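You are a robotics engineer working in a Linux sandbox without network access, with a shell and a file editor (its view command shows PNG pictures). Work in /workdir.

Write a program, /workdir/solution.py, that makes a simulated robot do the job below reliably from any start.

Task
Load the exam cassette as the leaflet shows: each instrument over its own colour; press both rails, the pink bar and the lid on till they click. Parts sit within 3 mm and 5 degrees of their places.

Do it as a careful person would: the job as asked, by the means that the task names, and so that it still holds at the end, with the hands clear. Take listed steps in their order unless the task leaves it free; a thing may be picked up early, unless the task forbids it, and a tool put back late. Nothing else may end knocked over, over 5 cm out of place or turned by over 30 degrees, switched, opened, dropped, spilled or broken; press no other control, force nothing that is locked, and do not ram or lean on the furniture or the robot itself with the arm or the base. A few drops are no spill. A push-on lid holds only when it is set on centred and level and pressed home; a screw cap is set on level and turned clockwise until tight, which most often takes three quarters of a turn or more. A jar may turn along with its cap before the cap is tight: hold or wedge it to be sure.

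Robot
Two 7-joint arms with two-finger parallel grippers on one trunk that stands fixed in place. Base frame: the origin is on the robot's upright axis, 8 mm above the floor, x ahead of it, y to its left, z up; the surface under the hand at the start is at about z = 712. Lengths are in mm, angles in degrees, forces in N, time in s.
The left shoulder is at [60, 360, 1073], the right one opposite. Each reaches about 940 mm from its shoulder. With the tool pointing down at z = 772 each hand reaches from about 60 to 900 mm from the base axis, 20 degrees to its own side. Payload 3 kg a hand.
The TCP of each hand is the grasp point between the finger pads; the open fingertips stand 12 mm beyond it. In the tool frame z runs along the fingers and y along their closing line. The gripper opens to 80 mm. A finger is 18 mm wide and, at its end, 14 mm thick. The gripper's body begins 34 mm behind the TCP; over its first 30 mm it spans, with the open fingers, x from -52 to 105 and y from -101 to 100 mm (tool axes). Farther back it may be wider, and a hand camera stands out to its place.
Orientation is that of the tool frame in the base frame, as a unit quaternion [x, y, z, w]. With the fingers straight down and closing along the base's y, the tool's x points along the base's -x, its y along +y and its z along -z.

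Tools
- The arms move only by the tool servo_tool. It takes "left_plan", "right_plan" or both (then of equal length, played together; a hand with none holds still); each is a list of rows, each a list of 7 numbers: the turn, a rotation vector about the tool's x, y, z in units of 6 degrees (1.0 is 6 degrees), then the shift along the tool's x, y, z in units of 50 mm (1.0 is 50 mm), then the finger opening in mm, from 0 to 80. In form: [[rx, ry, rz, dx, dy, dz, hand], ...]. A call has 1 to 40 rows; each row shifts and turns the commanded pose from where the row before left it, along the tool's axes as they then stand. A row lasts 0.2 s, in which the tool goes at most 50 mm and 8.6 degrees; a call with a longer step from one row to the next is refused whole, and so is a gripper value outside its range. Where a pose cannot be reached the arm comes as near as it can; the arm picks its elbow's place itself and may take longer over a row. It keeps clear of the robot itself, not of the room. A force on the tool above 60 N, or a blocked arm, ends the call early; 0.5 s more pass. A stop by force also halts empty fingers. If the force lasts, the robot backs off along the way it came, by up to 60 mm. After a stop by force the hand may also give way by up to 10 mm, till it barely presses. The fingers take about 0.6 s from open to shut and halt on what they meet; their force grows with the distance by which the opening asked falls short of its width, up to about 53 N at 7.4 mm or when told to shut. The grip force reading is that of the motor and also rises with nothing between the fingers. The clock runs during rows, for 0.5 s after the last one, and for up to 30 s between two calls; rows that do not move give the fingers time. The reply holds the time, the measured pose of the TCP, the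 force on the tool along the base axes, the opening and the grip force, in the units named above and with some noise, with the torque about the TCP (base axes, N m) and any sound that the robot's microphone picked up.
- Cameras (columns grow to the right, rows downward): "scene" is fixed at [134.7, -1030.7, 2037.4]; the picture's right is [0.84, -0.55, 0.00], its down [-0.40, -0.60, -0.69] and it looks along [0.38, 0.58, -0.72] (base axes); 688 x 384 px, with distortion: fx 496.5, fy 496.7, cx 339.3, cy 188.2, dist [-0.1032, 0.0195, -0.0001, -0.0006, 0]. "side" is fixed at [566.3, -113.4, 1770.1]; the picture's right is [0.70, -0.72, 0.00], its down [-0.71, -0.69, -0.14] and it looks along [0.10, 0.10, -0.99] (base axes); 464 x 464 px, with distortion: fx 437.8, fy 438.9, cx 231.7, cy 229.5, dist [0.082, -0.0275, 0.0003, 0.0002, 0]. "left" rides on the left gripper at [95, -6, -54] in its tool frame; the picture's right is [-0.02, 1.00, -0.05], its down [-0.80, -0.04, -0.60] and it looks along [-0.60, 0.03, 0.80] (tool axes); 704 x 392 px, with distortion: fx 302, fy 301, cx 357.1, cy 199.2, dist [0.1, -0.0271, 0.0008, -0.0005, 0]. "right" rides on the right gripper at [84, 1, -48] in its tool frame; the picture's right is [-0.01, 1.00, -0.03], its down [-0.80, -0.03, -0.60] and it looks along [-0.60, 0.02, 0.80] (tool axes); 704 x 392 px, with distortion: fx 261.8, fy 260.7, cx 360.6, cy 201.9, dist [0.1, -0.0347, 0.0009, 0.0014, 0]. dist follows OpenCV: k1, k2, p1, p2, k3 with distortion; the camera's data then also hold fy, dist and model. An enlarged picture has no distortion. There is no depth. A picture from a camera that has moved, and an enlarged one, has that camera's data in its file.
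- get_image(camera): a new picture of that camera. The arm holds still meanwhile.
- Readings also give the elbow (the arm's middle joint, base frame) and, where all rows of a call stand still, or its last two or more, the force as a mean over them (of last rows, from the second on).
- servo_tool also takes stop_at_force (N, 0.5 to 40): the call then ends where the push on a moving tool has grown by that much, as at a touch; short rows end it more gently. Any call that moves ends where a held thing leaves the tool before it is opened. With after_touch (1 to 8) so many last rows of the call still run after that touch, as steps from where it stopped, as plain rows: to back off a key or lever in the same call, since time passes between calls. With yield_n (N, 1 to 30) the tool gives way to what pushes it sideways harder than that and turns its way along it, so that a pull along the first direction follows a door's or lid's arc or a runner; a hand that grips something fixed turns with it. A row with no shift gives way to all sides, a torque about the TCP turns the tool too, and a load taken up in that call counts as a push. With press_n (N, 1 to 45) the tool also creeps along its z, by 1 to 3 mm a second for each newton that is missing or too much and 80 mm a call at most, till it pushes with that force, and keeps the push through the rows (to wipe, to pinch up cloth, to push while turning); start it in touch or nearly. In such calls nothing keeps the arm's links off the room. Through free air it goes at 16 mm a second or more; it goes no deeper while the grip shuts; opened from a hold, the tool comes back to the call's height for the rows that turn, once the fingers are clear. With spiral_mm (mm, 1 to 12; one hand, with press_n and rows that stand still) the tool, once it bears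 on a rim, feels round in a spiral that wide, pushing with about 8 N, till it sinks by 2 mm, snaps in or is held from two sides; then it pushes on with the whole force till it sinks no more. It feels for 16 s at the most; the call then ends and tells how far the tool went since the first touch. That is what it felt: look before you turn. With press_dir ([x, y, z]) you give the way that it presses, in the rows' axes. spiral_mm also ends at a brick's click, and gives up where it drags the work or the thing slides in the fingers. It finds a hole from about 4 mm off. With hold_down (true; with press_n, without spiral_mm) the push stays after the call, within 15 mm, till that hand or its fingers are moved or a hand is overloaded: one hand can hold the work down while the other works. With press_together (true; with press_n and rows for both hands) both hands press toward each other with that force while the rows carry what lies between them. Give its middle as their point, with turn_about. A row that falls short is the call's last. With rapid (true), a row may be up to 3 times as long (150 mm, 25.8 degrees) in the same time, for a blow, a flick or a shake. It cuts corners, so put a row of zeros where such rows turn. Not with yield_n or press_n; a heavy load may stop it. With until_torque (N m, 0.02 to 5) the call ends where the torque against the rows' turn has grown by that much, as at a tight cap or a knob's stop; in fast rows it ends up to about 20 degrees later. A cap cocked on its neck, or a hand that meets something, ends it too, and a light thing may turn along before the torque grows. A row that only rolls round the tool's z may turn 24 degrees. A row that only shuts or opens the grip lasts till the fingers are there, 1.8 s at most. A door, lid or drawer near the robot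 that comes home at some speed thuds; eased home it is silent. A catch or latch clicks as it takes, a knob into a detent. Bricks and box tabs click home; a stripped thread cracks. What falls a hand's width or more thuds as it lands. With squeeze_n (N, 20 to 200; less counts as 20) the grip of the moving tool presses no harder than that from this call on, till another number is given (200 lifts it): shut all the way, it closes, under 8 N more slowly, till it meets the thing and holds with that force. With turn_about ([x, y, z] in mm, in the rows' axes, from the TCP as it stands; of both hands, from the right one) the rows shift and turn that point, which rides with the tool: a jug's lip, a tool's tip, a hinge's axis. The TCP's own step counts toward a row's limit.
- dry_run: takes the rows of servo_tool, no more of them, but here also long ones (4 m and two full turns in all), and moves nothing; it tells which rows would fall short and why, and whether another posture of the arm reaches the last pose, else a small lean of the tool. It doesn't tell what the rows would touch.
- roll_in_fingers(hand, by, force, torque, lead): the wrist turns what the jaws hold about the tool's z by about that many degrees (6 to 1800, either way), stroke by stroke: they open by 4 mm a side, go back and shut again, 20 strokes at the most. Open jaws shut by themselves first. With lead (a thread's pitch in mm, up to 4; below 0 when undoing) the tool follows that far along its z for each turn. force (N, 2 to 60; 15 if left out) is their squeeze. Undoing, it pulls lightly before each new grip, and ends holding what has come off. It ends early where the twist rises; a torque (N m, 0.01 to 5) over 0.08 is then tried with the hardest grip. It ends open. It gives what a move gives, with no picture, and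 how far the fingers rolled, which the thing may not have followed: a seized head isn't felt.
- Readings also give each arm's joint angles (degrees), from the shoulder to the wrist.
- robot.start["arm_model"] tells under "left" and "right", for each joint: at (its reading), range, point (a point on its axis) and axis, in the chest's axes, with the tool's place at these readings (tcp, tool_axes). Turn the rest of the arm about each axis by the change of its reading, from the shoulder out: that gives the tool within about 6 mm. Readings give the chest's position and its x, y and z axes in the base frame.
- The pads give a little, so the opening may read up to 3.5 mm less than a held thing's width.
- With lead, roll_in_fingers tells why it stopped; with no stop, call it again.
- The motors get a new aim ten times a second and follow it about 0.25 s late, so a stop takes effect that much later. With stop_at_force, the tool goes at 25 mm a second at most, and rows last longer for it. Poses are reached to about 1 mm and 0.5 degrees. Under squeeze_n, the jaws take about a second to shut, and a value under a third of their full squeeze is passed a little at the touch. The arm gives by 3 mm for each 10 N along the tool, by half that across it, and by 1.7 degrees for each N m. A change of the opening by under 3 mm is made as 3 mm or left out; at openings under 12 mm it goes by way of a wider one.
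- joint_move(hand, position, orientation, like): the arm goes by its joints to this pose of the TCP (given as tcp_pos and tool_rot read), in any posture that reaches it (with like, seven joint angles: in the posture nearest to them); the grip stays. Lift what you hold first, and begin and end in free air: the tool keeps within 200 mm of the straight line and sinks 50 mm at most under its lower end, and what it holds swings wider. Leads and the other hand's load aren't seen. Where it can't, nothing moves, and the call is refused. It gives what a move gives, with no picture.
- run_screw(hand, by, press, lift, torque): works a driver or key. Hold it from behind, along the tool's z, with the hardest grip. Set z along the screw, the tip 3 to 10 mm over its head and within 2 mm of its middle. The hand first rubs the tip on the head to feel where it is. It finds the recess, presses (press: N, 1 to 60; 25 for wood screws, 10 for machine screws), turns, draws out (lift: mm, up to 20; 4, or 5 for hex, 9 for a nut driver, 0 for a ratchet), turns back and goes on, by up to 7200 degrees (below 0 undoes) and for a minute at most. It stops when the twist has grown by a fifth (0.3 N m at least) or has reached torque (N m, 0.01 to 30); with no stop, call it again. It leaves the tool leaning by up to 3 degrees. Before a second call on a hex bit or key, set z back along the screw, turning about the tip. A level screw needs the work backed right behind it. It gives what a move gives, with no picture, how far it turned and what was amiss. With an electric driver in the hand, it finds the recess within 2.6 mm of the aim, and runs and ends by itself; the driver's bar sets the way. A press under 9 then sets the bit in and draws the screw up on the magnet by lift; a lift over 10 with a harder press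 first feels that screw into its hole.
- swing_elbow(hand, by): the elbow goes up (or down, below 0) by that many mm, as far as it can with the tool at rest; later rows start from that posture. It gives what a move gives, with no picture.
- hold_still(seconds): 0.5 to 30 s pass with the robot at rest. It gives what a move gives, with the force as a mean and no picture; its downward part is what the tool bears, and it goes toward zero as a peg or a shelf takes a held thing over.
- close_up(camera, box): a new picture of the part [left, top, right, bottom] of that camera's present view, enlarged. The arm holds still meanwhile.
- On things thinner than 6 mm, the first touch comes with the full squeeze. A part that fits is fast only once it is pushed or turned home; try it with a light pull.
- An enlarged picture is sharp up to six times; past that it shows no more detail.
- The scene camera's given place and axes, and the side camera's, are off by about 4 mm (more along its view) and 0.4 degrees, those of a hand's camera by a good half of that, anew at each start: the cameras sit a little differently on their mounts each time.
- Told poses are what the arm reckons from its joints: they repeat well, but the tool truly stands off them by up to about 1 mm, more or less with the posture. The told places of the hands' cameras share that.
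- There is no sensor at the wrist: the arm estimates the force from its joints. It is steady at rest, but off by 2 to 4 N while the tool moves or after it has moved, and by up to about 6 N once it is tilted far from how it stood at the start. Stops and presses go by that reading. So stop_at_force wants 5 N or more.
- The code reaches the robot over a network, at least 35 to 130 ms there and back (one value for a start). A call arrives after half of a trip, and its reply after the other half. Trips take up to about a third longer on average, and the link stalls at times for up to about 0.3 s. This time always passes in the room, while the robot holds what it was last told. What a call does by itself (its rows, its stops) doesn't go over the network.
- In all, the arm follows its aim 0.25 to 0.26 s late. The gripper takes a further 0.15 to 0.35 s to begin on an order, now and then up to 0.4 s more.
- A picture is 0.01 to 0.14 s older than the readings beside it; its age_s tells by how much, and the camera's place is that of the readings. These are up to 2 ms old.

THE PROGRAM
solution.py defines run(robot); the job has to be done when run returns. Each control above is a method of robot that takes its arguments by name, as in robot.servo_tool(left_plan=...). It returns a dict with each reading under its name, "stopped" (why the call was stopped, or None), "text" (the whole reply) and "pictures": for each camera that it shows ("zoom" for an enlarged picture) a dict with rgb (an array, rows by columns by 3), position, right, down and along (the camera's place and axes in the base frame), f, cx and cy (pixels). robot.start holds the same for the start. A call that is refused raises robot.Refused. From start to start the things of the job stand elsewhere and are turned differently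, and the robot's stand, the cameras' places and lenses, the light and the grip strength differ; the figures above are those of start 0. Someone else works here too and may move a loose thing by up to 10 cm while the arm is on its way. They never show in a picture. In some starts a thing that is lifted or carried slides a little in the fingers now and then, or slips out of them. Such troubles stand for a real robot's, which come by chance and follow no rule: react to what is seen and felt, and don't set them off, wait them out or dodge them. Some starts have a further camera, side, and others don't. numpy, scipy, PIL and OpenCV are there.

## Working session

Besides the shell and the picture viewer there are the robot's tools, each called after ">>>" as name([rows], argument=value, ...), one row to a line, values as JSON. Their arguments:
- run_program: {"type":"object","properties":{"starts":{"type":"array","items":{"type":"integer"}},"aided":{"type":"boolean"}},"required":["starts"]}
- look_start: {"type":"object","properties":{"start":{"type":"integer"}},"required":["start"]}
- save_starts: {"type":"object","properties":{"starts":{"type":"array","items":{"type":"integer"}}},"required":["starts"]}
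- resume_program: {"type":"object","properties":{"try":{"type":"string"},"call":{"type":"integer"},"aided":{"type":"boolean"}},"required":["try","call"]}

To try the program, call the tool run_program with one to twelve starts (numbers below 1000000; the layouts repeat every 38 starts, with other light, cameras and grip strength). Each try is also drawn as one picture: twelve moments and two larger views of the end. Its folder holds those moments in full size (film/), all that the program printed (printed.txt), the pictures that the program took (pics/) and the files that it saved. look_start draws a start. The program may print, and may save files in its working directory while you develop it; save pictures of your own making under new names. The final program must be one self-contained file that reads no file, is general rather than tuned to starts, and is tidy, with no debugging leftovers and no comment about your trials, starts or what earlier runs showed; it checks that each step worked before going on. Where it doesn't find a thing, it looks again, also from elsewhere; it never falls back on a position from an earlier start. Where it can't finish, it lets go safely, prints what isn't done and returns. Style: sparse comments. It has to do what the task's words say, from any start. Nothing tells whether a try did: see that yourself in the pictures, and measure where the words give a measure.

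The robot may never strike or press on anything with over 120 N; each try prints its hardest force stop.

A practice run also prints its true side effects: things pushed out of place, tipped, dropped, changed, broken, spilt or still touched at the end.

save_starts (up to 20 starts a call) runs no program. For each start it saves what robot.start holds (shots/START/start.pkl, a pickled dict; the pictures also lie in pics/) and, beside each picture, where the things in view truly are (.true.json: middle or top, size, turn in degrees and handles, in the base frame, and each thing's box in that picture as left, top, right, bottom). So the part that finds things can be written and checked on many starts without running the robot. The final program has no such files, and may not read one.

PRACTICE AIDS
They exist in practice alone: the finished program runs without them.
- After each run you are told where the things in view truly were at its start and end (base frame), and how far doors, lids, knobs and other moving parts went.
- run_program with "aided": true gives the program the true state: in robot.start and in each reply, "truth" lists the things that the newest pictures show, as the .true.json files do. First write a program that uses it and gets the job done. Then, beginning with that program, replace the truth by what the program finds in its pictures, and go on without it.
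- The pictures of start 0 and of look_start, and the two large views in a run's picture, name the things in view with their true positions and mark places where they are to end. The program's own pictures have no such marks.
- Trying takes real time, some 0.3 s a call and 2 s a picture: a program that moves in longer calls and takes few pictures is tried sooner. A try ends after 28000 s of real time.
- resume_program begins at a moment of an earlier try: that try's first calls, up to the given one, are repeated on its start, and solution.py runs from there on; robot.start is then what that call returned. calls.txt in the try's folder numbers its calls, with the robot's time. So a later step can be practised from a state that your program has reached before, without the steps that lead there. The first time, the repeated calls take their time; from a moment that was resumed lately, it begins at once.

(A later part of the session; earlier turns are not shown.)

```bash
cd /workdir && cat src/d_fit.py src/e_parts.py
```

```text
# ---------------------------------------------------------------- fitting shapes to pictures

def line(a, b, outward, count, kind=0):
    """Edge samples between a and b, as rows of point, tangent, outward direction and kind."""
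    a, b = vec(*a), vec(*b)
    points = a + (np.arange(count)[:, None] + 0.5) / count * (b - a)
    return np.hstack([points, np.tile([*unit(b - a), *outward, kind], (count, 1))])


def frame(centre, a, b, counts, kind=0, sense=1):
    """Edge samples round a level rectangle with half sides a and b."""
    c, rows = vec(*centre), []
    for s in (-1, 1):
        rows.append(line(c + vec(-0.85 * a, s * b, 0), c + vec(0.85 * a, s * b, 0), Y * s * sense, counts[0], kind))
        rows.append(line(c + vec(s * a, -0.85 * b, 0), c + vec(s * a, 0.85 * b, 0), X * s * sense, counts[1], kind))
    return np.vstack(rows)


def box(low, high):
    """A convex block, as rows (normal, offset) of its faces."""
    return np.column_stack([np.vstack([np.eye(3), -np.eye(3)]), [*high, *-vec(*low)]])


def hidden(blocks, eye, points, beyond=1.0):
    """Which of the sight lines from eye to points pass through a block."""
    result = np.zeros(len(points), bool)
    for block in blocks:
        rate = (points - eye) @ block[:, :3].T
        t = (block[:, 3] - block[:, :3] @ eye) / np.where(abs(rate) < 1e-9, 1e-9, rate)
        enter = np.where(rate <= -1e-9, t, 0).max(1)
        leave = np.where(rate > -1e-9, t, beyond).min(1)
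        result |= enter < np.minimum(leave, beyond) - 1e-4
    return result


def finger(opening):
    """The blocks of the finger on the tool's +y side."""
    y = opening / 2
    taper = [*unit(vec(0, 1, 0.55)), unit(vec(0, 1, 0.55)) @ vec(0, y + 15, -6)]
    return [box((-9, y - 0.7, -7), (9, y + 15, TIP)), np.vstack([box((-11, y + 6, -45), (11, y + 27, -5)), taper])]


def in_sight(view, points, covers=()):
    """Which points the view shows, given the fingers and covers, a list of (blocks, pose)."""
    if view.tool is not None:
        blocks = [block + vec(0, 0, 0, 0.7) for block in finger(view.gap)]
        covers = [*covers, (blocks, view.tool), (blocks, view.tool * HALF_TURN)]
    seen = view.shows(points)
    for blocks, pose in covers:
        seen &= ~hidden(blocks, pose.local(view.pose.p), pose.local(points))
    return seen


class Match:
    """Where one view shows the edges of a shape, sought within window mm of their places."""

    def __init__(self, view, shape, pose, window, covers=(), offset=Pose()):
        pose = pose * offset
        edges = shape.edges(pose.local(view.pose.p), pose.R[2])
        edges = edges[in_sight(view, pose(edges[:, :3]), covers)]
        self.view, self.points, self.kind = view, offset(edges[:, :3]), edges[:, 9].astype(int)
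        places = pose(edges[:, :3])
        uv = view.project(places)
        self.normal = unit(view.project(places + edges[:, 3:6] @ pose.R.T * 0.2) - uv)[:, ::-1] * vec(1, -1)
        outward = view.project(places + edges[:, 6:9] @ pose.R.T * 0.2) - uv
        self.normal *= np.where((outward * self.normal).sum(1) < 0, -1, 1)[:, None]
        self.pixel = view.pose.local(places)[:, 2] / view.lens["f"]
        self.target, self.found = uv, np.zeros(len(uv), bool)
        if len(uv):
            self.search(shape.contrast(view, pose), uv, window)

    def search(self, contrast, uv, window):
        span = np.maximum(window / self.pixel, 3)
        t = np.linspace(-1, 1, 2 * int(np.clip(span.max() * 1.2, 10, 45)) + 1)
        offsets = t * span[:, None]
        normal = self.normal[:, None]
        spots = uv[:, None] + offsets[..., None] * normal
        inner, outer = self.view.sample(spots - 1.5 * normal), self.view.sample(spots + 1.5 * normal)
        strength = contrast(inner, outer, self.kind, window <= 1)
        best = (strength * (1 - 0.4 * t * t)).argmax(1)[:, None]
        peak = np.take_along_axis(strength, best, 1)
        weight = np.clip(strength - 0.6 * peak, 0, None) * (abs(offsets - np.take_along_axis(offsets, best, 1)) < 4)
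        shift = (weight * offsets).sum(1) / (weight.sum(1) + 1e-9)
        self.target = uv + shift[:, None] * self.normal
        self.found = (peak[:, 0] > 0.04) & (abs(t[best[:, 0]]) < 0.99)

    def misses(self, pose, scale=1.0):
        gaps = self.view.project(pose(self.points * scale)) - self.target
        return ((gaps * self.normal).sum(1) * self.pixel)[self.found]


def all_misses(matches, pose, scale=1.0):
    return np.concatenate([match.misses(pose, scale) for match in matches])


def solve(misses, x, give, width):
    """Robust Gauss-Newton steps; give is how far each unknown is expected to be from zero."""
    for _ in range(4):
        r = misses(x)
        J = np.column_stack([(misses(x + step) - r) / 1e-3 for step in np.eye(len(x)) * 1e-3])
        w = 0.5 / (1 + (r / width) ** 2) ** 2
        x = x - np.linalg.solve(J.T @ (J * w[:, None]) + np.diag(give ** -2.0), J.T @ (w * r) + x * give ** -2.0)
    return x


def agreement(matches, pose):
    """The share of the visible edges that the views show at their places."""
    hits = sum((abs(m.misses(pose)) < np.maximum(0.5, m.pixel[m.found])).sum() for m in matches)
    return hits / max(sum(len(m.found) for m in matches), 20)


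def match_all(shape, pose, views, window, covers=()):
    covers = [*covers, *shape.covers(pose)] if hasattr(shape, "covers") else covers
    return [Match(view, member, pose, window, covers, offset) for view in views for member, offset in shape.members]


def fit(shape, poses, views, give, covers=(), enough=0.8, windows=(6, 4, 2.5, 1.5, 0.8)):
    """The pose at which the views show the shape best, sought from each of poses, and how well they do."""
    best, most = None, 0
    for pose in poses:
        upright = Pose(pose.p, axes(pose.x, Z))
        roll, x = upright.inv() * pose, np.zeros(6)
        for window in windows:
            matches = match_all(shape, pose, views, window, covers)
            x = solve(lambda v: all_misses(matches, upright.nudged(v) * roll), x, vec(*give), window * 0.6)
            pose = upright.nudged(x) * roll
        share = agreement(matches, pose)
        if share > most + 0.02:
            best, most = pose, share
        if most >= enough:
            break
    return best, most


# ---------------------------------------------------------------- the kit (mm at scale 1)

COLOURS = {"red": (0.90, 0.24, 0.26), "orange": (1.20, 0.70, 0.28), "yellow": (1.25, 1.10, 0.28),
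           "green": (0.35, 0.85, 0.50), "blue": (0.32, 0.58, 1.10), "purple": (0.70, 0.48, 1.00),
           "black": (0.20, 0.20, 0.21), "white": (1.25, 1.25, 1.27)}
PALETTE = np.array(list(COLOURS.values()))
SLOTS = (np.arange(8) - 3.5) * 24
RAIL_Y, FLOOR, RIM = 42.5, 4.0, 38.0


class Marks:
    """Edges on a surface; steps gives, for each kind, the change of colour toward the inside."""

    def __init__(self, rows, scale=1.0, steps=None):
        self.rows, self.steps = np.vstack(rows), steps
        self.rows[:, :3] *= scale

    def edges(self, eye, up):
        return self.rows

    def contrast(self, view, pose):
        if self.steps is None:
            return lambda inner, outer, kind, fine: norm(inner - outer)
        return lambda inner, outer, kind, fine: ((inner - outer) * unit(self.steps)[kind][:, None]).sum(-1)


class Slots(Marks):
    def edges(self, eye, up):
        return self.rows[((eye - self.rows[:, :3]) * self.rows[:, 6:9]).sum(1) > -8]


def finger_pads(gap):
    rows = []
    for s in (-1, 1):
        y = s * (gap / 2 + vec(1.5, 7, 8, 8.7, 9.8))
        rows += [line((8.7, y[4], -4), (8.7, y[4], 6), Y * s, 14), line((-6, y[3], -5.6), (6, y[3], -5.6), Y * s, 10),
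                 line((8.7, y[0], 9.5), (8.7, y[2], 9.5), Z, 8), line((-8.7, y[0], -5.6), (-8.7, y[1], -5.6), -Z, 8)]
    return Marks(rows, steps=-np.ones((1, 3)))


class Part:
    """A part, known by the coloured body that the fingers take: they close along its y, and its z is up."""
    OUTLINE, LIT_OUTLINE, CREASE = range(3)
    shades, tolerance = (0.35, 1.35), 0.17
    rolls = (0,)
    turns = (Pose(), HALF_TURN)
    squeeze, play, distance = 200, 14, 240
    clicks, clicked = True, False
    pose = origin = seat = None

    def __init__(self, scale, seats):
        self.scale = scale
        self.half = vec(*self.size) * scale
        self.stand = self.half[2]
        self.seats = [level(vec(*place) * scale, yaw) for *place, yaw in seats]
        self.members = [(self, Pose())]
        self.hull = cloud(-self.half, self.half)

    def off_colour(self, rgb, colour=None, shades=None):
        colour = self.colour if colour is None else colour
        shade = np.clip(rgb @ colour / (colour @ colour), *(shades or self.shades))
        return norm(rgb - shade[..., None] * colour)

    def likeness(self, rgb):
        return np.exp(-(self.off_colour(rgb) / (self.tolerance * norm(rgb) + 0.03)) ** 2)

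    def spine(self, pose):
        return pose(np.outer(np.linspace(-0.9, 0.9, 41), self.half * (self.half == self.half.max())))

    def contrast(self, view, pose):
        body = view.colour_at(self.spine(pose))
        body = body[self.likeness(body) > 0.2]
        colour = unit(np.median(body, 0)) * np.percentile(norm(body), 75) if len(body) > 5 else self.colour

        def contrast(inner, outer, kind, fine):
            outlines = [self.off_colour(outer, colour, shades) - self.off_colour(inner, colour, shades) * (1 if fine else 1.6)
                        for shades in (self.shades, (0.85, 1.5))]
            return np.choose(kind[:, None], [*outlines, (inner - outer)[..., 1]])
        return contrast

    def settled(self, pose):
        """The plainest of the poses in which the part looks the same."""
        return pose * HALF_TURN if self.pose is not None and pose.x @ self.pose.x < 0 else pose

    def grasps(self, pose, holds=None):
        """Ways to take the part from above, as (cost, tool pose, width), the plainest first."""
        face = max((pose.z, -pose.z, pose.y, -pose.y), key=lambda normal: normal[2])
        width, height = self.half[1:] if abs(face @ pose.z) > 0.5 else self.half[:0:-1]
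        roll = swing(face, axes(pose.x, Z)[:, 2])
        options = []
        for share, way, tilt, (rank, hold) in itertools.product((0, 0.35, 0.7, 1) if norm(roll) > 4 else (1,), (1, -1),
                                                                range(-42, 43, 7), enumerate(holds or self.holds)):
            over = Pose(pose.p, axes(pose.x * way, turn(roll * share) @ face))
            grip = Pose((hold * self.scale, 0, TIP - min(self.depth, height - 2)), FACING_DOWN @ turn(Y * tilt))
            options.append((abs(tilt) / 10 + 0.6 * rank + share * norm(roll) / 8, over * grip, 2 * width))
        return sorted(options, key=first)


class Prism(Part):
    """A body made of convex outlines in x and z, drawn out along y."""
    rounding = 0

    def __init__(self, scale, seats):
        super().__init__(scale, seats)
        outline, pieces = self.profile()
        w = self.half[1] - self.rounding
        self.blocks = []
        for piece in pieces:
            corners, normals = self.sides(piece)
            faces = np.column_stack([normals, (corners * normals).sum(1)])
            self.blocks.append(np.vstack([faces, [*Y, w], [*-Y, w]]) - vec(0, 0, 0, 0.1))
        rows = []
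        corners, normals = self.sides(outline)
        for a, b, n, before in zip(corners, np.roll(corners, -1, 0), normals, np.roll(normals, 1, 0)):
            runs = [(a + Y * w * s, b + Y * w * s, Y * s) for s in (-1, 1)]
            if np.cross(n, before) @ Y > 0:
                runs.append((a - Y * w, a + Y * w, before))
            for start, end, other in runs:
                samples = line(start, end, unit(n + other), int(norm(end - start) / 5) + 1)
                rows.append(np.hstack([samples, np.tile([*n, *other], (len(samples), 1))]))
        self.rows = np.vstack(rows)

    def profile(self):
        outline = vec((-1, -1), (1, -1), (1, 1), (-1, 1)) * (self.half[::2] - self.rounding)
        return outline, [outline]

    @staticmethod
    def sides(outline):
        corners = np.insert(np.array(outline, float), 1, 0, axis=1)
        return corners, unit(np.cross(Y, np.roll(corners, -1, 0) - corners))

    def edges(self, eye, up):
        """The outline, and the creases where a face lit from above meets a shaded one."""
        points, tangent, outward = self.rows[:, :3], self.rows[:, 3:6], self.rows[:, 6:9]
        faces = self.rows[:, 10:].reshape(-1, 2, 3)
        light = faces @ up
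        facing = np.where(light < -0.25, -1, np.einsum("nfc,nc->nf", faces, unit(eye - points)))
        aside = unit(np.cross(points - eye, tangent))
        aside *= np.sign((aside * outward).sum(1))[:, None]
        lit = light[np.arange(len(light)), facing.argmax(1)] > 0.5
        rim = facing.prod(1) < 0
        free = rim & ~hidden(self.blocks, eye, points + 0.6 * aside, 9)
        step = light[:, 0] - light[:, 1]
        keep = np.where(rim, free | lit, (facing.min(1) > 0.15) & (abs(step) > 0.35))
        keep &= ~hidden(self.blocks, eye, points)
        places = points + self.rounding * np.where(rim[:, None], aside, outward)
        darker = np.where(rim[:, None], aside, (faces[:, 1] - faces[:, 0]) * np.sign(step)[:, None])
        kind = np.where(free, np.where(lit, self.LIT_OUTLINE, self.OUTLINE), self.CREASE)
        return np.column_stack([places, tangent, darker, kind])[keep]


class Rail(Prism):
    name, colour, size = "rail", vec(0.14, 0.72, 0.72), (103, 6, 9.5)
    rolls = (0, 90, -90, 115, -115, 180)
    depth, holds = 5, (0, 24, -24, 48, -48)

    def __init__(self, scale):
        super().__init__(scale, [(0, y, FLOOR + 9.5, 0) for y in (RAIL_Y, -RAIL_Y)])

    def profile(self):
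        notch = vec((7, 9.5), (4, 5.5), (4, 0.5), (-4, 0.5), (-4, 5.5), (-7, 9.5))
        top = np.vstack([[(103, 0.5), (103, 5.5), (103, 9.5)], *[notch + (x, 0) for x in SLOTS[::-1]],
                         [(-103, 9.5), (-103, 5.5), (-103, 0.5)]]) * self.scale
        foot = vec((-103, -9.5), (103, -9.5)) * self.scale
        return [*foot, *top[2:-2]], [[*foot, top[0], top[-1]], *top.reshape(-1, 6, 2)]


class Bar(Prism):
    name, colour, size = "pink bar", vec(1.1, 0.62, 0.82), (103, 7, 5.5)
    rounding, tolerance, rolls = 1.2, 0.13, (0, 90, 25, -25)
    depth, holds = 2.5, (32, 45, 0)

    def __init__(self, scale):
        super().__init__(scale, [(0, 0, 29.5, 0)])

    def settled(self, pose):
        return super().settled(pose.turned(pose.x * 180) if pose.z[2] < 0 else pose)


class Lid(Prism):
    name, colour, size = "lid", vec(0.42, 0.70, 0.62), (7, 28, 9)
    rounding, tolerance, play = 2.5, 0.11, 20
    depth, holds = 6.5, (0,)

    def __init__(self, scale):
        super().__init__(scale, [(0, 0, RIM + 12, 90)])
        slots = [frame((x, y, -9), 26.7, 2.8, (5, 2)) for x in (-49.8, 49.8) for y in np.arange(-88, 89, 16)]
        self.members.append((Slots(slots, scale), Pose()))
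        self.stand = 19 * scale
        self.hull = np.vstack([self.hull, cloud(vec(-96.5, -110.5, -19) * scale, vec(96.5, 110.5, -9) * scale, 10)])


class Instrument(Part):
    size = (36, 5.8, 5.8)
    squeeze, play, distance, clicks = 30, 7, 160, False
    depth, holds = 3.5, (0, 18, -18)

    def __init__(self, scale, colour, slot):
        super().__init__(scale, [(slot, 0, FLOOR + 13.4, 90)])
        self.name, self.colour = colour + " instrument", vec(*COLOURS[colour])
        self.shades = {"white": (0.72, 1.4), "black": (0.2, 1.3)}.get(colour, (0.45, 1.3))
        shaft = vec(78, 3, 3) * scale
        self.blocks = [box(-self.half, self.half), box(-shaft, shaft)]
        self.hull = np.vstack([self.hull, cloud(-shaft, shaft)])

    def edges(self, eye, up):
        length, radius, _ = self.half
        toward = unit(eye * vec(0, 1, 1))
        aside = np.cross(X, toward)
        rows = []
        for s in (-1, 1):
            rim = radius * unit(s * aside + toward * radius / norm(eye[1:]))
            rows.append(line(rim - X * length * 0.8, rim + X * length * 0.8, s * aside, 20))
            end = X * s * length + toward * radius * 0.6
            shoulder = X * s * length * 0.87 + toward * radius
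            end = max(end, shoulder, key=lambda point: s * unit(point - eye)[0])
            rows.append(line(end - aside * 1.5, end + aside * 1.5, X * s, 5))
        return np.vstack(rows)

    def settled(self, pose):
        return super().settled(Pose(pose.p, axes(pose.x, Z)))


class Cassette:
    """The open cassette with what has been put into it. Its origin is under the middle of its floor."""

    def __init__(self, pose, scale, order):
        self.pose, self.scale, self.order = pose, scale, order
        self.contents = []
        a, b, h = vec(107, 93, RIM) * scale
        sides = [((-a, -b, 0), (a, 3 - b, h)), ((-a, b - 3, 0), (a, b, h)), ((-a, -b, 0), (3 - a, b, h)),
                 ((a - 3, -b, 0), (a, b, h)), ((-a, -10, 0), (12 - a, 10, h - 6)), ((a - 12, -10, 0), (a, 10, h - 6))]
        self.blocks = [box(*side) for side in sides]
        self.hull = np.vstack([cloud((*low[:2], high[2]), high) for low, high in sides])

    def is_free(self, place):
        return all(norm(flat(part.seat.p - place)) > 5 for part in self.contents)

    @property
    def members(self):
        rows = [frame((x, 0, FLOOR), 8.05, 27.05, (2, 7), i) for i, x in enumerate(SLOTS) if self.is_free(X * x * self.scale)]
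        for y in (-RAIL_Y, RAIL_Y):
            if self.is_free(Y * y * self.scale):
                rows += [frame((0, y, FLOOR), 93, 6.4, (14, 1), 8), frame((0, y, FLOOR), 90.8, 4.2, (14, 1), 8, -1)]
        steps = np.vstack([PALETTE[self.order] - vec(0.70, 0.73, 0.77), vec(-0.6, -0.1, -0.1)])
        printed = [(Marks(rows, self.scale, steps), Pose())] if rows else []
        return printed + [(part, part.seat) for part in self.contents if part.clicks]

    def covers(self, pose):
        return [(self.blocks, pose)] + [(part.blocks, pose * part.seat) for part in self.contents]
```

```bash
cd /workdir && cat src/f_find.py && cat dev/debug.py && cat mk.sh
```

```text
# ---------------------------------------------------------------- searching pictures

CELL = 2


def ground_map(view, centre, reach):
    """The view as seen from straight above, on the level of centre."""
    steps = np.arange(-reach, reach + 1, CELL)
    points = centre + steps[None, :, None] * X + steps[:, None, None] * Y
    return points, view.colour_at(points)


def crossing(views, points):
    """The point nearest to the sight lines from the views through the points, and its distance from them."""
    across = [np.eye(3) - np.outer(ray, ray) for ray in unit(np.array(points) - [view.pose.p for view in views])]
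    point = np.linalg.lstsq(sum(across), sum(a @ p for a, p in zip(across, points)), rcond=None)[0]
    return point, max(norm(a @ (point - p)) for a, p in zip(across, points))


def spot_strip(view, centre, reach):
    """The empty cassette, if the view shows its row of eight colours."""
    points, rgb = ground_map(view, centre + Z * FLOOR, reach)
    labels = (unit(rgb) @ unit(PALETTE[:7]).T).argmax(-1)
    blobs = []
    for label in range(6):
        _, _, stats, middles = cv2.connectedComponentsWithStats((labels == label).astype(np.uint8))
        areas = stats[:, cv2.CC_STAT_AREA] * CELL ** 2
        blobs += [points[0, 0] + vec(*middle, 0) * CELL for middle in middles[(areas > 400) & (areas < 1400)]]
    samples = SLOTS[:, None, None] * X + grid((-4, 4), (-20, 0, 20), [FLOOR])
    best, least = None, 0.33
    for a, b in itertools.permutations(blobs, 2):
        apart = int(round(norm(b - a) / 23.2))
        scale = norm(b - a) / max(apart, 1) / 24
        if apart < 2 or b[1] > a[1] or not 0.85 < scale < 1.1:
            continue
        for slot in SLOTS[:8 - apart]:
            pose = level(a - unit(b - a) * slot * scale - Z * FLOOR, heading(b - a))
            colours = view.colour_at(pose(samples * scale))
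            costs = norm(colours[:, :, None] * PALETTE.mean() / colours.mean() - PALETTE).mean(1)
            slots, order = linear_sum_assignment(costs)
            if costs[slots, order].mean() < least:
                best, least = Cassette(pose, scale, order), costs[slots, order].mean()
    return best


def spot(view, part, centre, reach, count=3):
    """Level poses, with scores, at which the view shows a streak of the part's colour and size."""
    points, rgb = ground_map(view, centre, reach)
    like = part.likeness(rgb).astype(np.float32)
    _, width, length = np.sort(part.half)
    end, flank = int(length / CELL), int(round((2.2 * width - 2.5) / CELL))
    middle = ((len(like) - 1) / 2,) * 2
    scores, yaws = np.zeros_like(like), np.zeros_like(like)
    for yaw in np.arange(0, 180, 280 / length):
        matrix = cv2.getRotationMatrix2D(middle, yaw, 1)
        turned = cv2.warpAffine(like, matrix, like.shape)
        body, cap = cv2.blur(turned, (2 * end + 1, 3)), cv2.blur(turned, (7, 5))
        beside = (np.roll(body, flank, 0) + np.roll(body, -flank, 0)) / 2
        beyond = np.maximum(np.roll(cap, end + 5, 1), np.roll(cap, -end - 5, 1))
        score = cv2.warpAffine(body - beside - 0.4 * beyond, matrix, like.shape, flags=cv2.WARP_INVERSE_MAP)
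        yaws[score > scores] = yaw
        scores = np.maximum(scores, score)
    found = []
    while len(found) < count and scores.max() > 0.12:
        peak = np.unravel_index(scores.argmax(), scores.shape)
        found.append((scores[peak], level(points[peak], yaws[peak] + 90 * (part.half[1] == length))))
        scores[(abs(level(points[peak], yaws[peak]).local(points)) < (1.3 * length, 16, 1)).all(-1)] = 0
    return found


def guesses(part, views, centre, reach):
    """Rough poses of the part from the streaks that two views have in common."""
    pairs = itertools.product(*[spot(view, part, centre, reach) for view in views])
    for (_, a), (_, b) in sorted(pairs, key=lambda pair: sum(norm(pose.p - centre) / 100 - score for score, pose in pair)):
        b = b * HALF_TURN if a.x @ b.x < 0 else b
        middle, gap = crossing(views, [a.p, b.p])
        if gap < 12 and abs(middle[2] - centre[2]) < 45 and a.x @ b.x > 0.85:
            back, front = (crossing(views, [a(X * x), b(X * x)])[0] for x in (-part.half[0], part.half[0]))
            for roll, along in itertools.product(part.rolls, (a.x + b.x, front - back)):
                yield Pose(middle, axes(along, Z) @ turn(X * roll))




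# ---- development only
import pickle, sys, traceback
np.set_printoptions(suppress=True, linewidth=200, precision=1)
LOG = dict(shots=[], fits=[]); OUT = []; CALLS = [0]; JOB = [None]
_print = print
def say(*a): OUT.append(f'[{CALLS[0]}] ' + ' '.join(str(x) for x in a))
def print(*a): say('##', *a); _print(f'[{CALLS[0]}]', *a)
def _shoot(self, tool, gap, points=None, old=Camera.shoot):
    v = old(self, tool, gap, points); CALLS[0] += 1; v.n = CALLS[0]
    LOG['shots'].append(dict(n=v.n, side=self.name, pic={a: b for a, b in v.lens.items() if a != 'rgb'}, p=tool.p, R=tool.R, gap=gap, fix=v.fix, zoom=points is not None))
    return v
Camera.shoot = _shoot
def _read(self, reply, old=Arm.read):
    if hasattr(self, 'pose'): CALLS[0] += 1
    old(self, reply)
    extra = [l[:170] for l in reply['text'].split('\n') if not l.startswith(('left_', 'right_', 'chest', 'clock', 'left joints', 'right joints')) and 'as much as was asked' not in l]
    if extra and CALLS[0]: say('  text', self.side, extra, 'gap', self.gap)
Arm.read = _read
def _feel(self, pose, step=5, old=Arm.feel):
    r = old(self, pose, step); say('  feel', self.side, sys._getframe(1).f_code.co_name, round(r, 1), 'STOP' if self.stopped else '', (self.pose.p - pose.p) @ JOB[0].home.R); return r
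Arm.feel = _feel
def _press(self, force, old=Arm.press):
    z = self.pose.p[2]; old(self, force); say('  press', force, round(self.pose.p[2] - z, 1), self.clicked)
Arm.press = _press
def _fingers(self, opening, squeeze=200, old=Arm.fingers):
    old(self, opening, squeeze); say('  fingers', self.side, round(opening, 1), self.gap)
Arm.fingers = _fingers
def fit(shape, poses, views, give, covers=(), old=fit, **kw):
    used = []
    def gen():
        for p in poses: used.append(p); yield p
    pose, share = old(shape, gen(), views, give, covers, **kw)
    name = getattr(shape, 'name', 'cassette'); who = sys._getframe(1).f_code.co_name
    d = used[0].inv() * pose if pose is not None else Pose()
    say('  fit', who, name, [v.n for v in views], f'{share:.2f} x{len(used)}', d.p, turn_of(d.R))
    LOG['fits'].append(dict(who=who, name=name, views=[v.n for v in views], share=share, starts=[(p.p, p.R) for p in used], pose=pose and (pose.p, pose.R), give=give, kw=kw, k=shape.scale,
                            covers=[(b, p.p, p.R) for b, p in covers], contents=[(c.name, c.seat.p, c.seat.R) for c in getattr(shape, 'contents', [])]))
    return pose, share
def _wrap(name, before=None, after=None):
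    old = getattr(Job, name)
    def f(self, *a):
        if before: say(name, *before(self, *a))
        r = old(self, *a)
        if after: say(name, *after(self, r, *a))
        return r
    setattr(Job, name, f)
def _loc(j, pose): return 'none' if pose is None else f'{j.home.local(pose.p)} yaw {heading(pose.x) - heading(j.home.x):.0f} tilt {np.degrees(np.arccos(min(1, pose.z[2]))):.0f}'
_wrap('calibrate', after=lambda j, r, arm, _: (arm.side, r and (r.pose.p, round(heading(r.pose.x), 2), round(r.scale, 4), r.order), arm.camera.fix))
_wrap('survey', after=lambda j, r: [f'\n      {p.name} {_loc(j, p.pose)}' for p in j.parts])
_wrap('pick', lambda j, p, plan: (p.name, _loc(j, p.pose), f'cost {plan[0]:.1f}', *((plan[1].side, 'lean', round(norm(plan[1].twist(plan[2])[0])), 'yaw', round(plan[1].twist(plan[2])[1]), 'at', plan[2].local(p.pose.p)) if plan[1] else ())))
_wrap('is_seated', after=lambda j, r, p: (p.name, r, *min(((j.cassette.pose.local(p.pose.p) - s.p, turn_of((j.cassette.pose * s * w).R.T @ p.pose.R)) for s in p.seats for w in p.turns), key=lambda e: norm(e[0]) + norm(e[1]))))
for _n in ('turn_up', 'set_aside'): _wrap(_n, lambda j, p: (p.name,))
_wrap('fetch_cassette', after=lambda j, r: (r, _loc(j, j.cassette.pose)))
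_wrap('return_cassette', after=lambda j, r: (r, _loc(j, j.cassette.pose)))
_wrap('let_go', lambda j, arm, play: (arm.load.name, _loc(j, arm.pose * arm.hold)))
_wrap('do', lambda j: (JOB.__setitem__(0, j) or '',))
def run(robot, old=run):
    try:
        old(robot)
    finally:
        open('trace.txt', 'w').write('\n'.join(OUT) + '\n'); pickle.dump(LOG, open('log.pkl', 'wb'))
#!/bin/bash
cd /workdir
if [ "$1" = final ]; then cat src/*.py > solution.py; else cat src/*.py dev/debug.py "$@" > solution.py; fi
python3 -c "import ast;ast.parse(open('solution.py').read())" && wc -l solution.py
```

```bash
cd /workdir && cat src/g_job.py
```

```text
# ---------------------------------------------------------------- knowing where things are

FREE, PLANAR, IN_HAND = (9, 9, 9, 15, 8, 8), (9, 9, 0.01, 0.01, 0.01, 5), (6, 0.5, 3, 1, 6, 0.7)


class Bench:
    """The two arms, and what their cameras have shown of the kit."""

    def __init__(self, robot):
        self.arms = [Arm(robot, "right"), Arm(robot, "left")]
        self.busy, self.cassette, self.home, self.parts = None, None, None, []
        self.floor = 800

    def other(self, arm):
        return self.arms[arm is self.arms[0]]

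    def go(self, arm, pose):
        if self.busy is not arm:
            self.other(arm).travel(self.other(arm).rest, self.floor)
            self.busy = arm
        arm.travel(pose, self.floor)

    def look(self, targets, distance, yaws):
        """One view of each target, all taken by the arm and from the side that suit best."""
        options = []
        for arm, yaw in itertools.product(self.arms, yaws):
            strains, poses = zip(*[arm.view_pose(target, distance, yaw, self.floor) for target in targets])
            change = abs(arm.twist(arm.pose)[1] - arm.twist(poses[0])[1]) / 200 + (arm is not self.busy)
            options.append((max(strains) + change + norm(targets[0] - arm.shoulder) / 150, arm, poses))
        strain, arm, poses = min(options, key=first)
        views = []
        for pose in poses if strain < np.inf else ():
            arm.opening = 80
            self.go(arm, pose)
            views.append(arm.shoot())
        return views

    def loose(self, but=None):
        return [part for part in self.parts if part.pose is not None and part.seat is None and part is not but]

    def covers(self, but=None):
        return [(self.cassette.blocks, self.cassette.pose)] + [
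            (part.blocks, self.cassette.pose * part.seat) for part in self.cassette.contents if part is not but]

    def obstacles(self, but=None):
        inside = [self.cassette.hull] + [part.seat(part.hull) for part in self.cassette.contents]
        combs = grid((-48, -37, 37, 48), range(-16, 17, 4), [6]) * self.cassette.scale
        racks = [part.origin(combs) for part in self.parts if not part.clicks and part.origin is not None]
        return np.vstack([self.cassette.pose(np.vstack(inside)), *racks, *[part.pose(part.hull) for part in self.loose(but)]])

    def calibrate(self, arm, rough):
        """Measures the cassette from four sides, together with how the arm's camera really sits."""
        views, seen = [], []
        strip = rough.pose(grid((-115, 115), (-65, 65), (-10, 20)))
        for yaw, distance, lean in ((-60, 190, 0), (0, 260, 22), (60, 190, 0), (0, 170, 0)):
            yaw += heading(arm.outward(rough.pose.p) if yaw else rough.pose.y)
            self.go(arm, arm.view_pose(rough.pose.p, distance, yaw, self.floor, lean)[1])
            views.append(arm.shoot(strip))
            seen.append(spot_strip(views[-1], rough.pose.p, 180))
        sightings = [(view, found) for view, found in zip(views, seen) if found]
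        if len(sightings) < 2:
            return None
        middle, _ = crossing([view for view, _ in sightings], [found.pose(Z * FLOOR) for _, found in sightings])
        view, found = sightings[-1]
        start = Pose(middle - Z * FLOOR, found.pose.R)
        size = found.scale * norm(middle - view.pose.p) / norm(found.pose(Z * FLOOR) - view.pose.p)
        fingers = arm.shoot(arm.pose(grid((-12, 12), (-62, 62), (-12, 16))))
        fingers.tool = None

        def unpack(x):
            arm.camera.fix[:] = x[5:]
            return start.nudged([*x[:3], 0, 0, x[3]]), size * (1 + x[4] / 100)

        def misses(x):
            pose, scale = unpack(x)
            return np.concatenate([all_misses(matches, pose, scale / cassette.scale), all_misses([pads] * 3, arm.pose)])

        x = np.zeros(11)
        for window in (7, 5, 5, 3, 2, 1, 0.7):
            cassette = Cassette(*unpack(x), found.order)
            matches = match_all(cassette, cassette.pose, views, window)
            pads = Match(fingers, finger_pads(arm.gap), arm.pose, window)
            x = solve(misses, x, vec(10, 10, 15, 3, 4, 2.5, 2.5, 4, 0.25, 0.25, 0.25), window * 0.6)
        cassette = Cassette(*unpack(x), found.order)
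        if agreement(matches, cassette.pose) > 0.75:
            return cassette
        arm.camera.fix[:] = 0
        return None

    def find_cassette(self):
        waiting = list(self.arms)
        for x, y in ((620, -130), (620, 130), (560, -330), (560, 330), (480, -60), (620, -130), (620, 130)):
            scout = self.arms[y > 0]
            self.go(scout, Pose((x, y, 1020), aim(0)))
            found = spot_strip(scout.shoot(), vec(x + 150, y, 725), 400)
            while found and waiting:
                self.floor = found.pose.p[2] + 70
                found = self.calibrate(waiting[0], found)
                if found:
                    waiting.pop(0)
                    self.adopt(found)
            if not waiting:
                return
        raise Stuck("the cassette is not to be seen")

    def adopt(self, cassette):
        known = self.cassette
        if known and norm(known.pose.p - cassette.pose.p) < 4:
            pose = level((known.pose.p + cassette.pose.p) / 2, heading(known.pose.x + cassette.pose.x))
            cassette = Cassette(pose, (known.scale + cassette.scale) / 2, cassette.order)
            self.home = None
        self.cassette, self.home = cassette, self.home or cassette.pose
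        self.floor = self.home.p[2] + RIM + 12

    def sweep(self, turned=0):
        """Views of the whole board."""
        stations = [(-260, -10), (-260, -150), (0, -150), (0, 0), (260, -150), (260, 20)]
        return [view for x, y in stations for view in self.look([self.home((x, y, 0))], 280, [heading(self.home.y) + turned])]

    def sightings(self, part, views):
        """The likeliest places of the part in the views, the best first."""
        height = self.home.p[2] + (part.stand if part.clicks else 12)
        found = []
        for view in views:
            eye, ray = view.pose.p, view.pose.z
            for score, pose in spot(view, part, eye + ray * (height - eye[2]) / ray[2], 280):
                place = self.home.local(pose.p)
                printed = (abs(self.cassette.pose.local(pose.p)[:2]) < (100, 70)).all()
                on_lid = any(isinstance(lid, Lid) and norm(lid.pose.p - pose.p) < 130 for lid in self.loose(part))
                if abs(place[0]) < 520 and -300 < place[1] < 170:
                    found.append((0.6 * printed + 0.4 * on_lid - score * (-unit(pose.p - eye)[2]) ** 0.5, pose))
        places = []
        for _, pose in sorted(found, key=first):
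            if all((abs(other.local(pose.p)) > np.maximum(0.6 * part.half, 18)).any() for other in places):
                places.append(pose)
        return places

    def track_cassette(self, views, covers=(), poses=None):
        pose, share = fit(self.cassette, poses or [self.cassette.pose], views, PLANAR, covers)
        if share > 0.55:
            self.cassette.pose = pose
        return share > 0.55

    def check_cassette(self):
        cassette = self.cassette
        for distance, turned in ((210, 0), (330, 0), (330, 45), (330, -45)):
            for view in self.look([cassette.pose.p], distance, [heading(self.home.y) + turned]):
                if self.track_cassette([view]):
                    return
                rail = Rail(cassette.scale)
                streaks = spot(view, rail, cassette.pose.p + Z * (12 if cassette.contents else FLOOR), 260)
                poses = [level((*(pose * seat.inv()).p[:2], cassette.pose.p[2]), heading(pose.x * (pose.x @ cassette.pose.x)))
                         for _, pose in streaks for seat in rail.seats]
                strip = spot_strip(view, cassette.pose.p, 260)
                if self.track_cassette([view], poses=[strip.pose] + poses if strip else poses):
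                    return
        raise Stuck("the cassette is not to be seen")

    def inspect(self, part, guess, again=True):
        """Measures the part from two sides, if it lies near guess."""
        sides = [guess.p + flat(axes(guess.x, Z)[:, 1]) * part.distance * s for s in (-0.28, 0.28)]
        views = self.look(sides, part.distance, (heading(guess.x), heading(-guess.x)))
        if not views:
            return False
        if norm(guess.p - self.cassette.pose.p) < 110:
            self.track_cassette(views, [(part.blocks, guess)])
        taken = [self.cassette.pose(other.seat.p) for other in self.cassette.contents]
        starts = itertools.chain([guess], guesses(part, views, guess.p, part.half.max() + 110))
        starts = (pose for pose in starts if all(norm(pose.p - place) > 10 for place in taken))
        pose, share = fit(part, itertools.islice(starts, 30), views, FREE, self.covers())
        if share < 0.6 or not self.could_lie(pose):
            return False
        self.note(part, pose)
        if again and (norm(pose.p - guess.p) > 35 or abs(pose.x @ guess.x) < 0.9):
            return self.inspect(part, part.pose, False)
        for other in self.loose(part):
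            if norm(other.pose.p - pose.p) < part.half[0] + 15:
                beside, share = fit(other, [other.pose], views, FREE, [*self.covers(), (part.blocks, pose)])
                other.pose = other.settled(beside) if share > 0.7 else other.pose
        return True

    def could_lie(self, pose):
        """Tells a part from the print on the cassette's floor."""
        place = self.cassette.pose.local(pose.p)
        return (FLOOR + 3 if (abs(place[:2]) < (100, 80)).all() else -9) < place[2] < 70

    def note(self, part, pose):
        for twin in self.loose(part):
            if twin.name == part.name and norm(twin.pose.p - pose.p) < 16:
                twin.pose = None if part.pose is None or norm(part.pose.p - pose.p) < 16 else part.pose
        part.pose = part.settled(pose)

    def locate(self, part):
        if part.pose is not None and self.inspect(part, part.pose):
            return
        for turned in (0, 50, -50):
            if any(self.inspect(part, guess) for guess in self.sightings(part, self.sweep(turned))[:4]):
                return
        raise Stuck(f"the {part.name} is not to be seen")

    def check_hold(self, arm, views, give=IN_HAND):
        """Measures how the load sits in the fingers."""
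        slides = itertools.product((0, 3), (0, 10, -10, 22, -22), (0, 8, -8))
        starts = (arm.pose.nudged([x, 0, z, 0, pitch, 0]) * arm.hold for z, pitch, x in slides)
        pose, share = fit(arm.load, starts, views, give, enough=0.7, windows=(4, 2.5, 1.5, 0.8))
        if share > 0.5:
            arm.hold = arm.pose.inv() * pose
        return share > 0.5


# ---------------------------------------------------------------- the job

class Job(Bench):
    PULL = 130

    def survey(self):
        self.find_cassette()
        scale, order = self.cassette.scale, list(self.cassette.order)
        self.work = self.home * Pose(-Y * self.PULL * scale)
        instruments = [Instrument(scale, colour, SLOTS[order.index(i)]) for i, colour in enumerate(COLOURS)]
        instruments[0].turns = (Pose(),)
        self.parts = [Rail(scale), Rail(scale), *instruments, Bar(scale), Lid(scale)]
        views = self.sweep()
        for part in self.parts[::-1]:
            twins = sum(other.name == part.name for other in self.loose())
            for pose in self.sightings(part, views)[twins:twins + 1]:
                part.pose = part.origin = pose if part.clicks or pose.x @ self.home.y > 0 else pose * HALF_TURN

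    def free_seats(self, part):
        taken = [other.seat.p for other in self.cassette.contents]
        return [seat * way for seat in part.seats for way in part.turns if all(norm(seat.p - p) > 1 for p in taken)]

    def plan(self, part, pose, onward, holds=None):
        """The best (cost, arm, tool pose, width) to take the part at pose; onward rates what follows."""
        obstacles = self.obstacles(part)
        obstacles = obstacles[np.argsort(norm(obstacles - pose.p))[:3000]]
        best = (np.inf, None, None, None)
        for cost, tool, width in part.grasps(pose, holds):
            if cost >= best[0]:
                break
            if tool(HAND_CORNERS)[:, 2].min() < self.home.p[2] + 5:
                continue
            cost += 4 * max(0, -clearance(tool, width + 5, obstacles))
            for arm in self.arms:
                total = cost + arm.strain(tool) + 0.4 * (arm is not self.busy)
                if total < best[0]:
                    total += onward(arm, tool.inv() * pose)
                    best = min(best, (total, arm, tool, width), key=first)
        return best

    def best_goal(self, arm, hold, goals):
        """The (cost, index) of the goal that suits this hold best."""
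        rim = self.cassette.pose(self.cassette.hull)
        costs = []
        for rank, goal in enumerate(goals):
            tool = goal * hold.inv()
            strain = arm.strain(tool)
            costs.append(strain + 0.1 * rank if strain < np.inf and clearance(tool, 300, rim) > 3 else np.inf)
        return min(zip(costs, itertools.count()), default=(np.inf, None))

    def toward(self, goals):
        return lambda arm, hold: self.best_goal(arm, hold, goals)[0]

    def spots(self, part):
        """Free places on the board from which one arm can take the part to its seat."""
        scale = self.cassette.scale
        places = [self.home * Pose((x * side * scale, y * scale, part.stand))
                  for y in (-165, -125) for x in (235, 280) for side in (-1, 1)]
        places = [part.origin] if isinstance(part, Lid) else sorted(places, key=lambda pose: norm(pose.p - part.pose.p))
        others = np.vstack([other.pose(other.hull) for other in self.loose(part)] + [self.work(self.cassette.hull)])
        room = abs(part.hull).max(0)[:2] + (5, 5 if isinstance(part, Lid) else 24)
        onward = self.toward([self.work * seat for seat in self.free_seats(part)])
        rated = [(round(self.plan(part, pose, onward)[0] / 2, 0), pose) for pose in places
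                 if not (abs(pose.local(others)[:, :2]) < room).all(1).any()]
        return [pose * way for cost, pose in sorted(rated, key=first) if cost < np.inf for way in Part.turns]

    def pick(self, part, plan):
        cost, arm, tool, width = plan
        if cost == np.inf:
            raise Stuck(f"the {part.name} is out of reach")
        grip = part.pose.inv() * tool
        room = clearance(tool, width + 5, self.obstacles(part))
        arm.opening = width + np.clip(5 + room, 5, part.play)
        self.go(arm, tool + Z * 40)
        pose, share = fit(part, [part.pose], [arm.shoot()], PLANAR, self.covers(), windows=(3, 1.5, 0.8))
        if share < 0.45:
            raise Mishap(f"the {part.name} is no longer where it was")
        tool = pose * grip
        arm.move(tool + axes(tool.y, Z)[:, 2] * 20)
        short = arm.feel(tool)
        if short > 7:
            raise Mishap(f"something is in the way of the {part.name}")
        if arm.stopped:
            arm.move(arm.pose + Z * 0.7)
        elif abs(short) > 0.6:
            arm.move(tool)
        opening = arm.opening
        arm.fingers(0, part.squeeze)
        if not -2.5 < arm.gap - width < 4:
            arm.fingers(opening)
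            raise Mishap(f"the fingers missed the {part.name}")
        hold = arm.pose.inv() * pose
        hold = hold.turned(swing(hold.x, unit(hold.x * vec(1, 0, 1))))
        arm.load, arm.hold, arm.clicked = part, hold + -Y * hold.p[1], False
        return arm

    def let_go(self, arm, play):
        part = arm.load
        part.pose = arm.pose * arm.hold
        arm.fingers(arm.gap + play)
        self.withdraw(arm)

    def withdraw(self, arm):
        arm.move(arm.raised(arm.pose, self.floor), 12)

    def put_down(self, arm, goals):
        cost, index = self.best_goal(arm, arm.hold, goals)
        goal = goals[index] if cost < np.inf else arm.load.pose
        self.go(arm, goal * arm.hold.inv() + Z * 25)
        self.check_hold(arm, [arm.shoot()])
        arm.move(goal * arm.hold.inv() + Z * 14)
        arm.feel(goal * arm.hold.inv() + Z * -6, 2)
        self.let_go(arm, arm.load.play)

    def set_aside(self, part):
        spots = self.spots(part)
        self.put_down(self.pick(part, self.plan(part, part.pose, self.toward(spots))), spots)

    def passing(self, giver, hold):
        """Poses of both tools at which the other hand takes the load by its other two faces."""
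        near = self.home(-Y * 150)
        middle = vec(near[0] - near[1] * self.home.x[0] / self.home.x[1], 0, self.floor + 62)
        down = unit(-Y * giver.sign - Z)
        top = unit(-Y * giver.sign + Z)
        R = axes(np.cross(top if hold.z[1] > -0.5 else -top, down), down)
        tool = Pose(middle - R @ hold.p, R)
        return tool, self.taking(tool * hold, tool.x, top)

    def taking(self, pose, away, top):
        face = max((pose.z, -pose.z, pose.y, -pose.y), key=lambda normal: normal @ top)
        over = Pose(pose.p, axes(-pose.x * (pose.x @ away), face))
        return over * Pose((48 * self.cassette.scale, 0, TIP - 3.5), FACING_DOWN)

    def turn_up(self, part):
        """Gives a part that lies on the wrong face a quarter turn, by passing it from hand to hand."""
        def onward(arm, hold):
            giving, taking = self.passing(arm, hold)
            return arm.strain(giving) + self.other(arm).strain(taking)

        giver = self.pick(part, self.plan(part, part.pose, onward, (72, 94)))
        taker = self.other(giver)
        self.withdraw(giver)
        self.check_hold(giver, [giver.shoot()], (6, 0.5, 3, 15, 6, 0.7))
        giving, taking = self.passing(giver, giver.hold)
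        self.go(giver, giving)
        self.busy, taker.opening = None, 40
        taker.travel(taking * Pose((60, 0, -110)), self.floor)
        taker.move(taking * Pose(-Z * 50), 25)
        self.check_hold(giver, [giver.shoot(), taker.shoot()], (6, 3, 3, 15, 6, 2))
        taking = self.taking(giver.pose * giver.hold, giver.pose.x, -taking.z)
        taker.move(taking * Pose(-Z * 25))
        if taker.feel(taking) < 3:
            taker.fingers(0)
        if not 8 < taker.gap < 2 * part.half[1:].max() + 2:
            taker.fingers(40)
            taker.move(taking * Pose((60, 0, -110)), 25)
            raise Mishap(f"the other hand missed the {part.name}")
        taker.load, taker.hold = part, taker.pose.inv() * giver.pose * giver.hold
        giver.fingers(45)
        giver.move(giver.pose * Pose(-Z * 35))
        giver.move(giver.pose * Pose((60, 0, -90)), 25)
        self.put_down(taker, self.spots(part))

    def hover(self, arm, seat, height):
        """Holds the load over its seat, measures both, and gives the tool pose that joins them."""
        self.go(arm, self.cassette.pose * seat * arm.hold.inv() + Z * height)
        view = arm.shoot()
        if not self.check_hold(arm, [view]):
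            raise Mishap(f"the {arm.load.name} sits badly in the fingers")
        if not isinstance(arm.load, Lid) and not self.track_cassette([view], [(arm.load.blocks, arm.pose * arm.hold)]):
            raise Mishap("the cassette is no longer where it was")
        return self.cassette.pose * seat * arm.hold.inv()

    def lay_in(self, arm, seat):
        """Lowers an instrument over its notches as far as there is room for the fingers."""
        part = arm.load
        tool = self.hover(arm, seat, 40)
        obstacles = self.obstacles(part)
        height = next((h for h in range(1, 30) if clearance(tool + Z * h, arm.gap + 4, obstacles) > 0.8), 30)
        arm.feel(tool + Z * height)
        self.check_hold(arm, [arm.shoot()])
        arm.settle(self.cassette.pose * seat * arm.hold.inv() + Z * (arm.pose.p - tool.p)[2])
        self.let_go(arm, 4)
        part.pose = self.cassette.pose * seat

    def press_in(self, arm, seat):
        part = arm.load
        entry = max(RIM * part.scale - seat.p[2] + part.stand, 0) + 4
        for aside in (0, 0, 1, -1):
            tool = self.hover(arm, seat, entry + 8) + self.cassette.pose.x * aside
            arm.settle(tool + Z * entry)
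            if entry > 25 and arm.feel(tool + Z * 11) < 2:
                arm.settle(tool + Z * 11)
            if arm.stopped or arm.feel(tool + Z * -3, 2) > 7:
                continue
            for force in (12, 20, 30, 38, 45, 45):
                if not arm.clicked:
                    arm.press(force)
            arm.press(2)
            if arm.clicked:
                part.clicked = True
                arm.move(arm.pose + Z * 0.8)
                self.let_go(arm, 10)
                return
        raise Mishap(f"the {part.name} does not go home")

    def is_seated(self, part):
        pose = self.cassette.pose.inv() * part.pose
        for seat in self.free_seats(part):
            if norm(pose.p - seat.p) < 2.5 and pose.x @ seat.x > 0.998 and part.clicked == part.clicks:
                part.seat = seat
                self.cassette.contents.append(part)
        return part.seat is not None

    def install(self, part):
        self.locate(part)
        if self.is_seated(part):
            return True
        if part.pose.z[2] < 0.7:
            self.turn_up(part)
            return False
        if isinstance(part, Lid):
            self.check_cassette()
        seats = self.free_seats(part)
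        goals = [self.cassette.pose * seat for seat in seats]
        plan = self.plan(part, part.pose, self.toward(goals))
        if plan[0] == np.inf:
            self.set_aside(part)
            return False
        arm = self.pick(part, plan)
        seat = seats[self.best_goal(arm, plan[2].inv() * part.pose, goals)[1]]
        (self.press_in if part.clicks else self.lay_in)(arm, seat)
        if isinstance(part, Lid):
            self.floor += 25
        return False

    def fetch_cassette(self):
        """Draws the cassette to the front of the board, where the fingers can come straight down into it."""
        self.check_cassette()
        cassette = self.cassette
        if norm(cassette.pose.p - self.work.p) < 10 and cassette.pose.x @ self.work.x > 0.997:
            return True
        way = [cassette.pose + (self.work.p - cassette.pose.p) * t for t in (0.25, 0.5, 0.75)] + [self.work]
        for part in self.loose():
            points = part.pose(part.hull)
            inside = (abs(cassette.pose.local(part.pose.p)[:2]) < vec(107, 93) * cassette.scale).all()
            if not inside and any((abs(pose.local(points)[:, :2] + (0, 10)) < vec(114, 108) * cassette.scale).all(1).any()
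                                  for pose in way):
                self.locate(part)
                (self.turn_up if part.pose.z[2] < 0.7 else self.set_aside)(part)
                return False
        grips = [Pose(vec(0, -91.6, RIM - 3) * cassette.scale, way.R @ FACING_DOWN) for way in Part.turns]
        strain, arm, grip = min([(arm.strain(cassette.pose * grip) + arm.strain(self.work * grip) + (arm is not self.busy),
                                  arm, grip) for arm in self.arms for grip in grips], key=first)
        if strain == np.inf:
            raise Stuck("the cassette is out of reach")
        arm.opening = 16
        self.go(arm, cassette.pose * grip + Z * 30)
        if self.track_cassette([arm.shoot()]) and arm.feel(cassette.pose * grip) < 4:
            arm.fingers(0)
            if 1 < arm.gap < 6:
                arm.follow(arm.path(arm.pose, self.work * cassette.pose.inv() * arm.pose, 5), stop_at_force=20)
                cassette.pose = level((*(arm.pose * grip.inv()).p[:2], cassette.pose.p[2]), heading(self.work.x))
            arm.fingers(16)
        self.withdraw(arm)
        return False

    def return_cassette(self):
        """Pushes the closed cassette back to where it stood."""
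        lid, cassette = self.parts[-1], self.cassette
        distance = -self.home.local(cassette.pose.p)[1]
        if distance < 10:
            return True
        tool = Pose(cassette.pose((0, -96.5 * cassette.scale - 17, 28)), aim(heading(self.home.y)))
        end = tool + self.home.y * (distance + 8)
        arm = min(self.arms, key=lambda arm: arm.strain(end) + (arm is not self.busy))
        arm.opening = 80
        self.go(arm, tool + Z * 35)
        if arm.feel(tool) < 3:
            arm.follow(arm.path(arm.pose, end, 5), stop_at_force=20)
            arm.move(arm.pose + self.home.y * -12)
            lid.pose = lid.pose + self.home.y * distance
        self.withdraw(arm)
        self.locate(lid)
        cassette.pose = lid.pose * lid.seat.inv()
        return False

    def free_hands(self):
        for arm in self.arms:
            with contextlib.suppress(Mishap):
                if arm.load:
                    part = arm.load
                    self.put_down(arm, [part.pose] if part.pose.z[2] < 0.7 or not isinstance(part, (Rail, Bar)) else self.spots(part))
            if arm.load:
                with contextlib.suppress(Mishap):
                    arm.feel(arm.pose + Z * (self.home.p[2] - arm.pose.p[2]))
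                    self.let_go(arm, 10)
            self.withdraw(arm)

    def until_done(self, step, *arguments):
        for _ in range(10):
            try:
                if step(*arguments):
                    return
            except Mishap as mishap:
                print(f"Trying again: {mishap}.")
                self.free_hands()
                if step == self.install and not self.parts[-1].clicked:
                    self.until_done(self.fetch_cassette)
        raise Stuck("a step kept failing")

    def do(self):
        self.survey()
        self.until_done(self.fetch_cassette)
        for part in self.parts:
            self.until_done(self.install, part)
        self.until_done(self.return_cassette)


def run(robot):
    job = Job(robot)
    try:
        job.do()
        print("The cassette is loaded and closed.")
    except (Stuck, Mishap, robot.Refused) as reason:
        missing = [part.name for part in job.parts if part.seat is None] if job.parts else ["everything"]
        print(f"Stopped: {reason}. Not done: {', '.join(missing) or 'putting the cassette back'}.")
        job.free_hands()
    for arm in job.arms:
        with contextlib.suppress(Mishap, robot.Refused):
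            arm.travel(arm.rest, job.floor)
```

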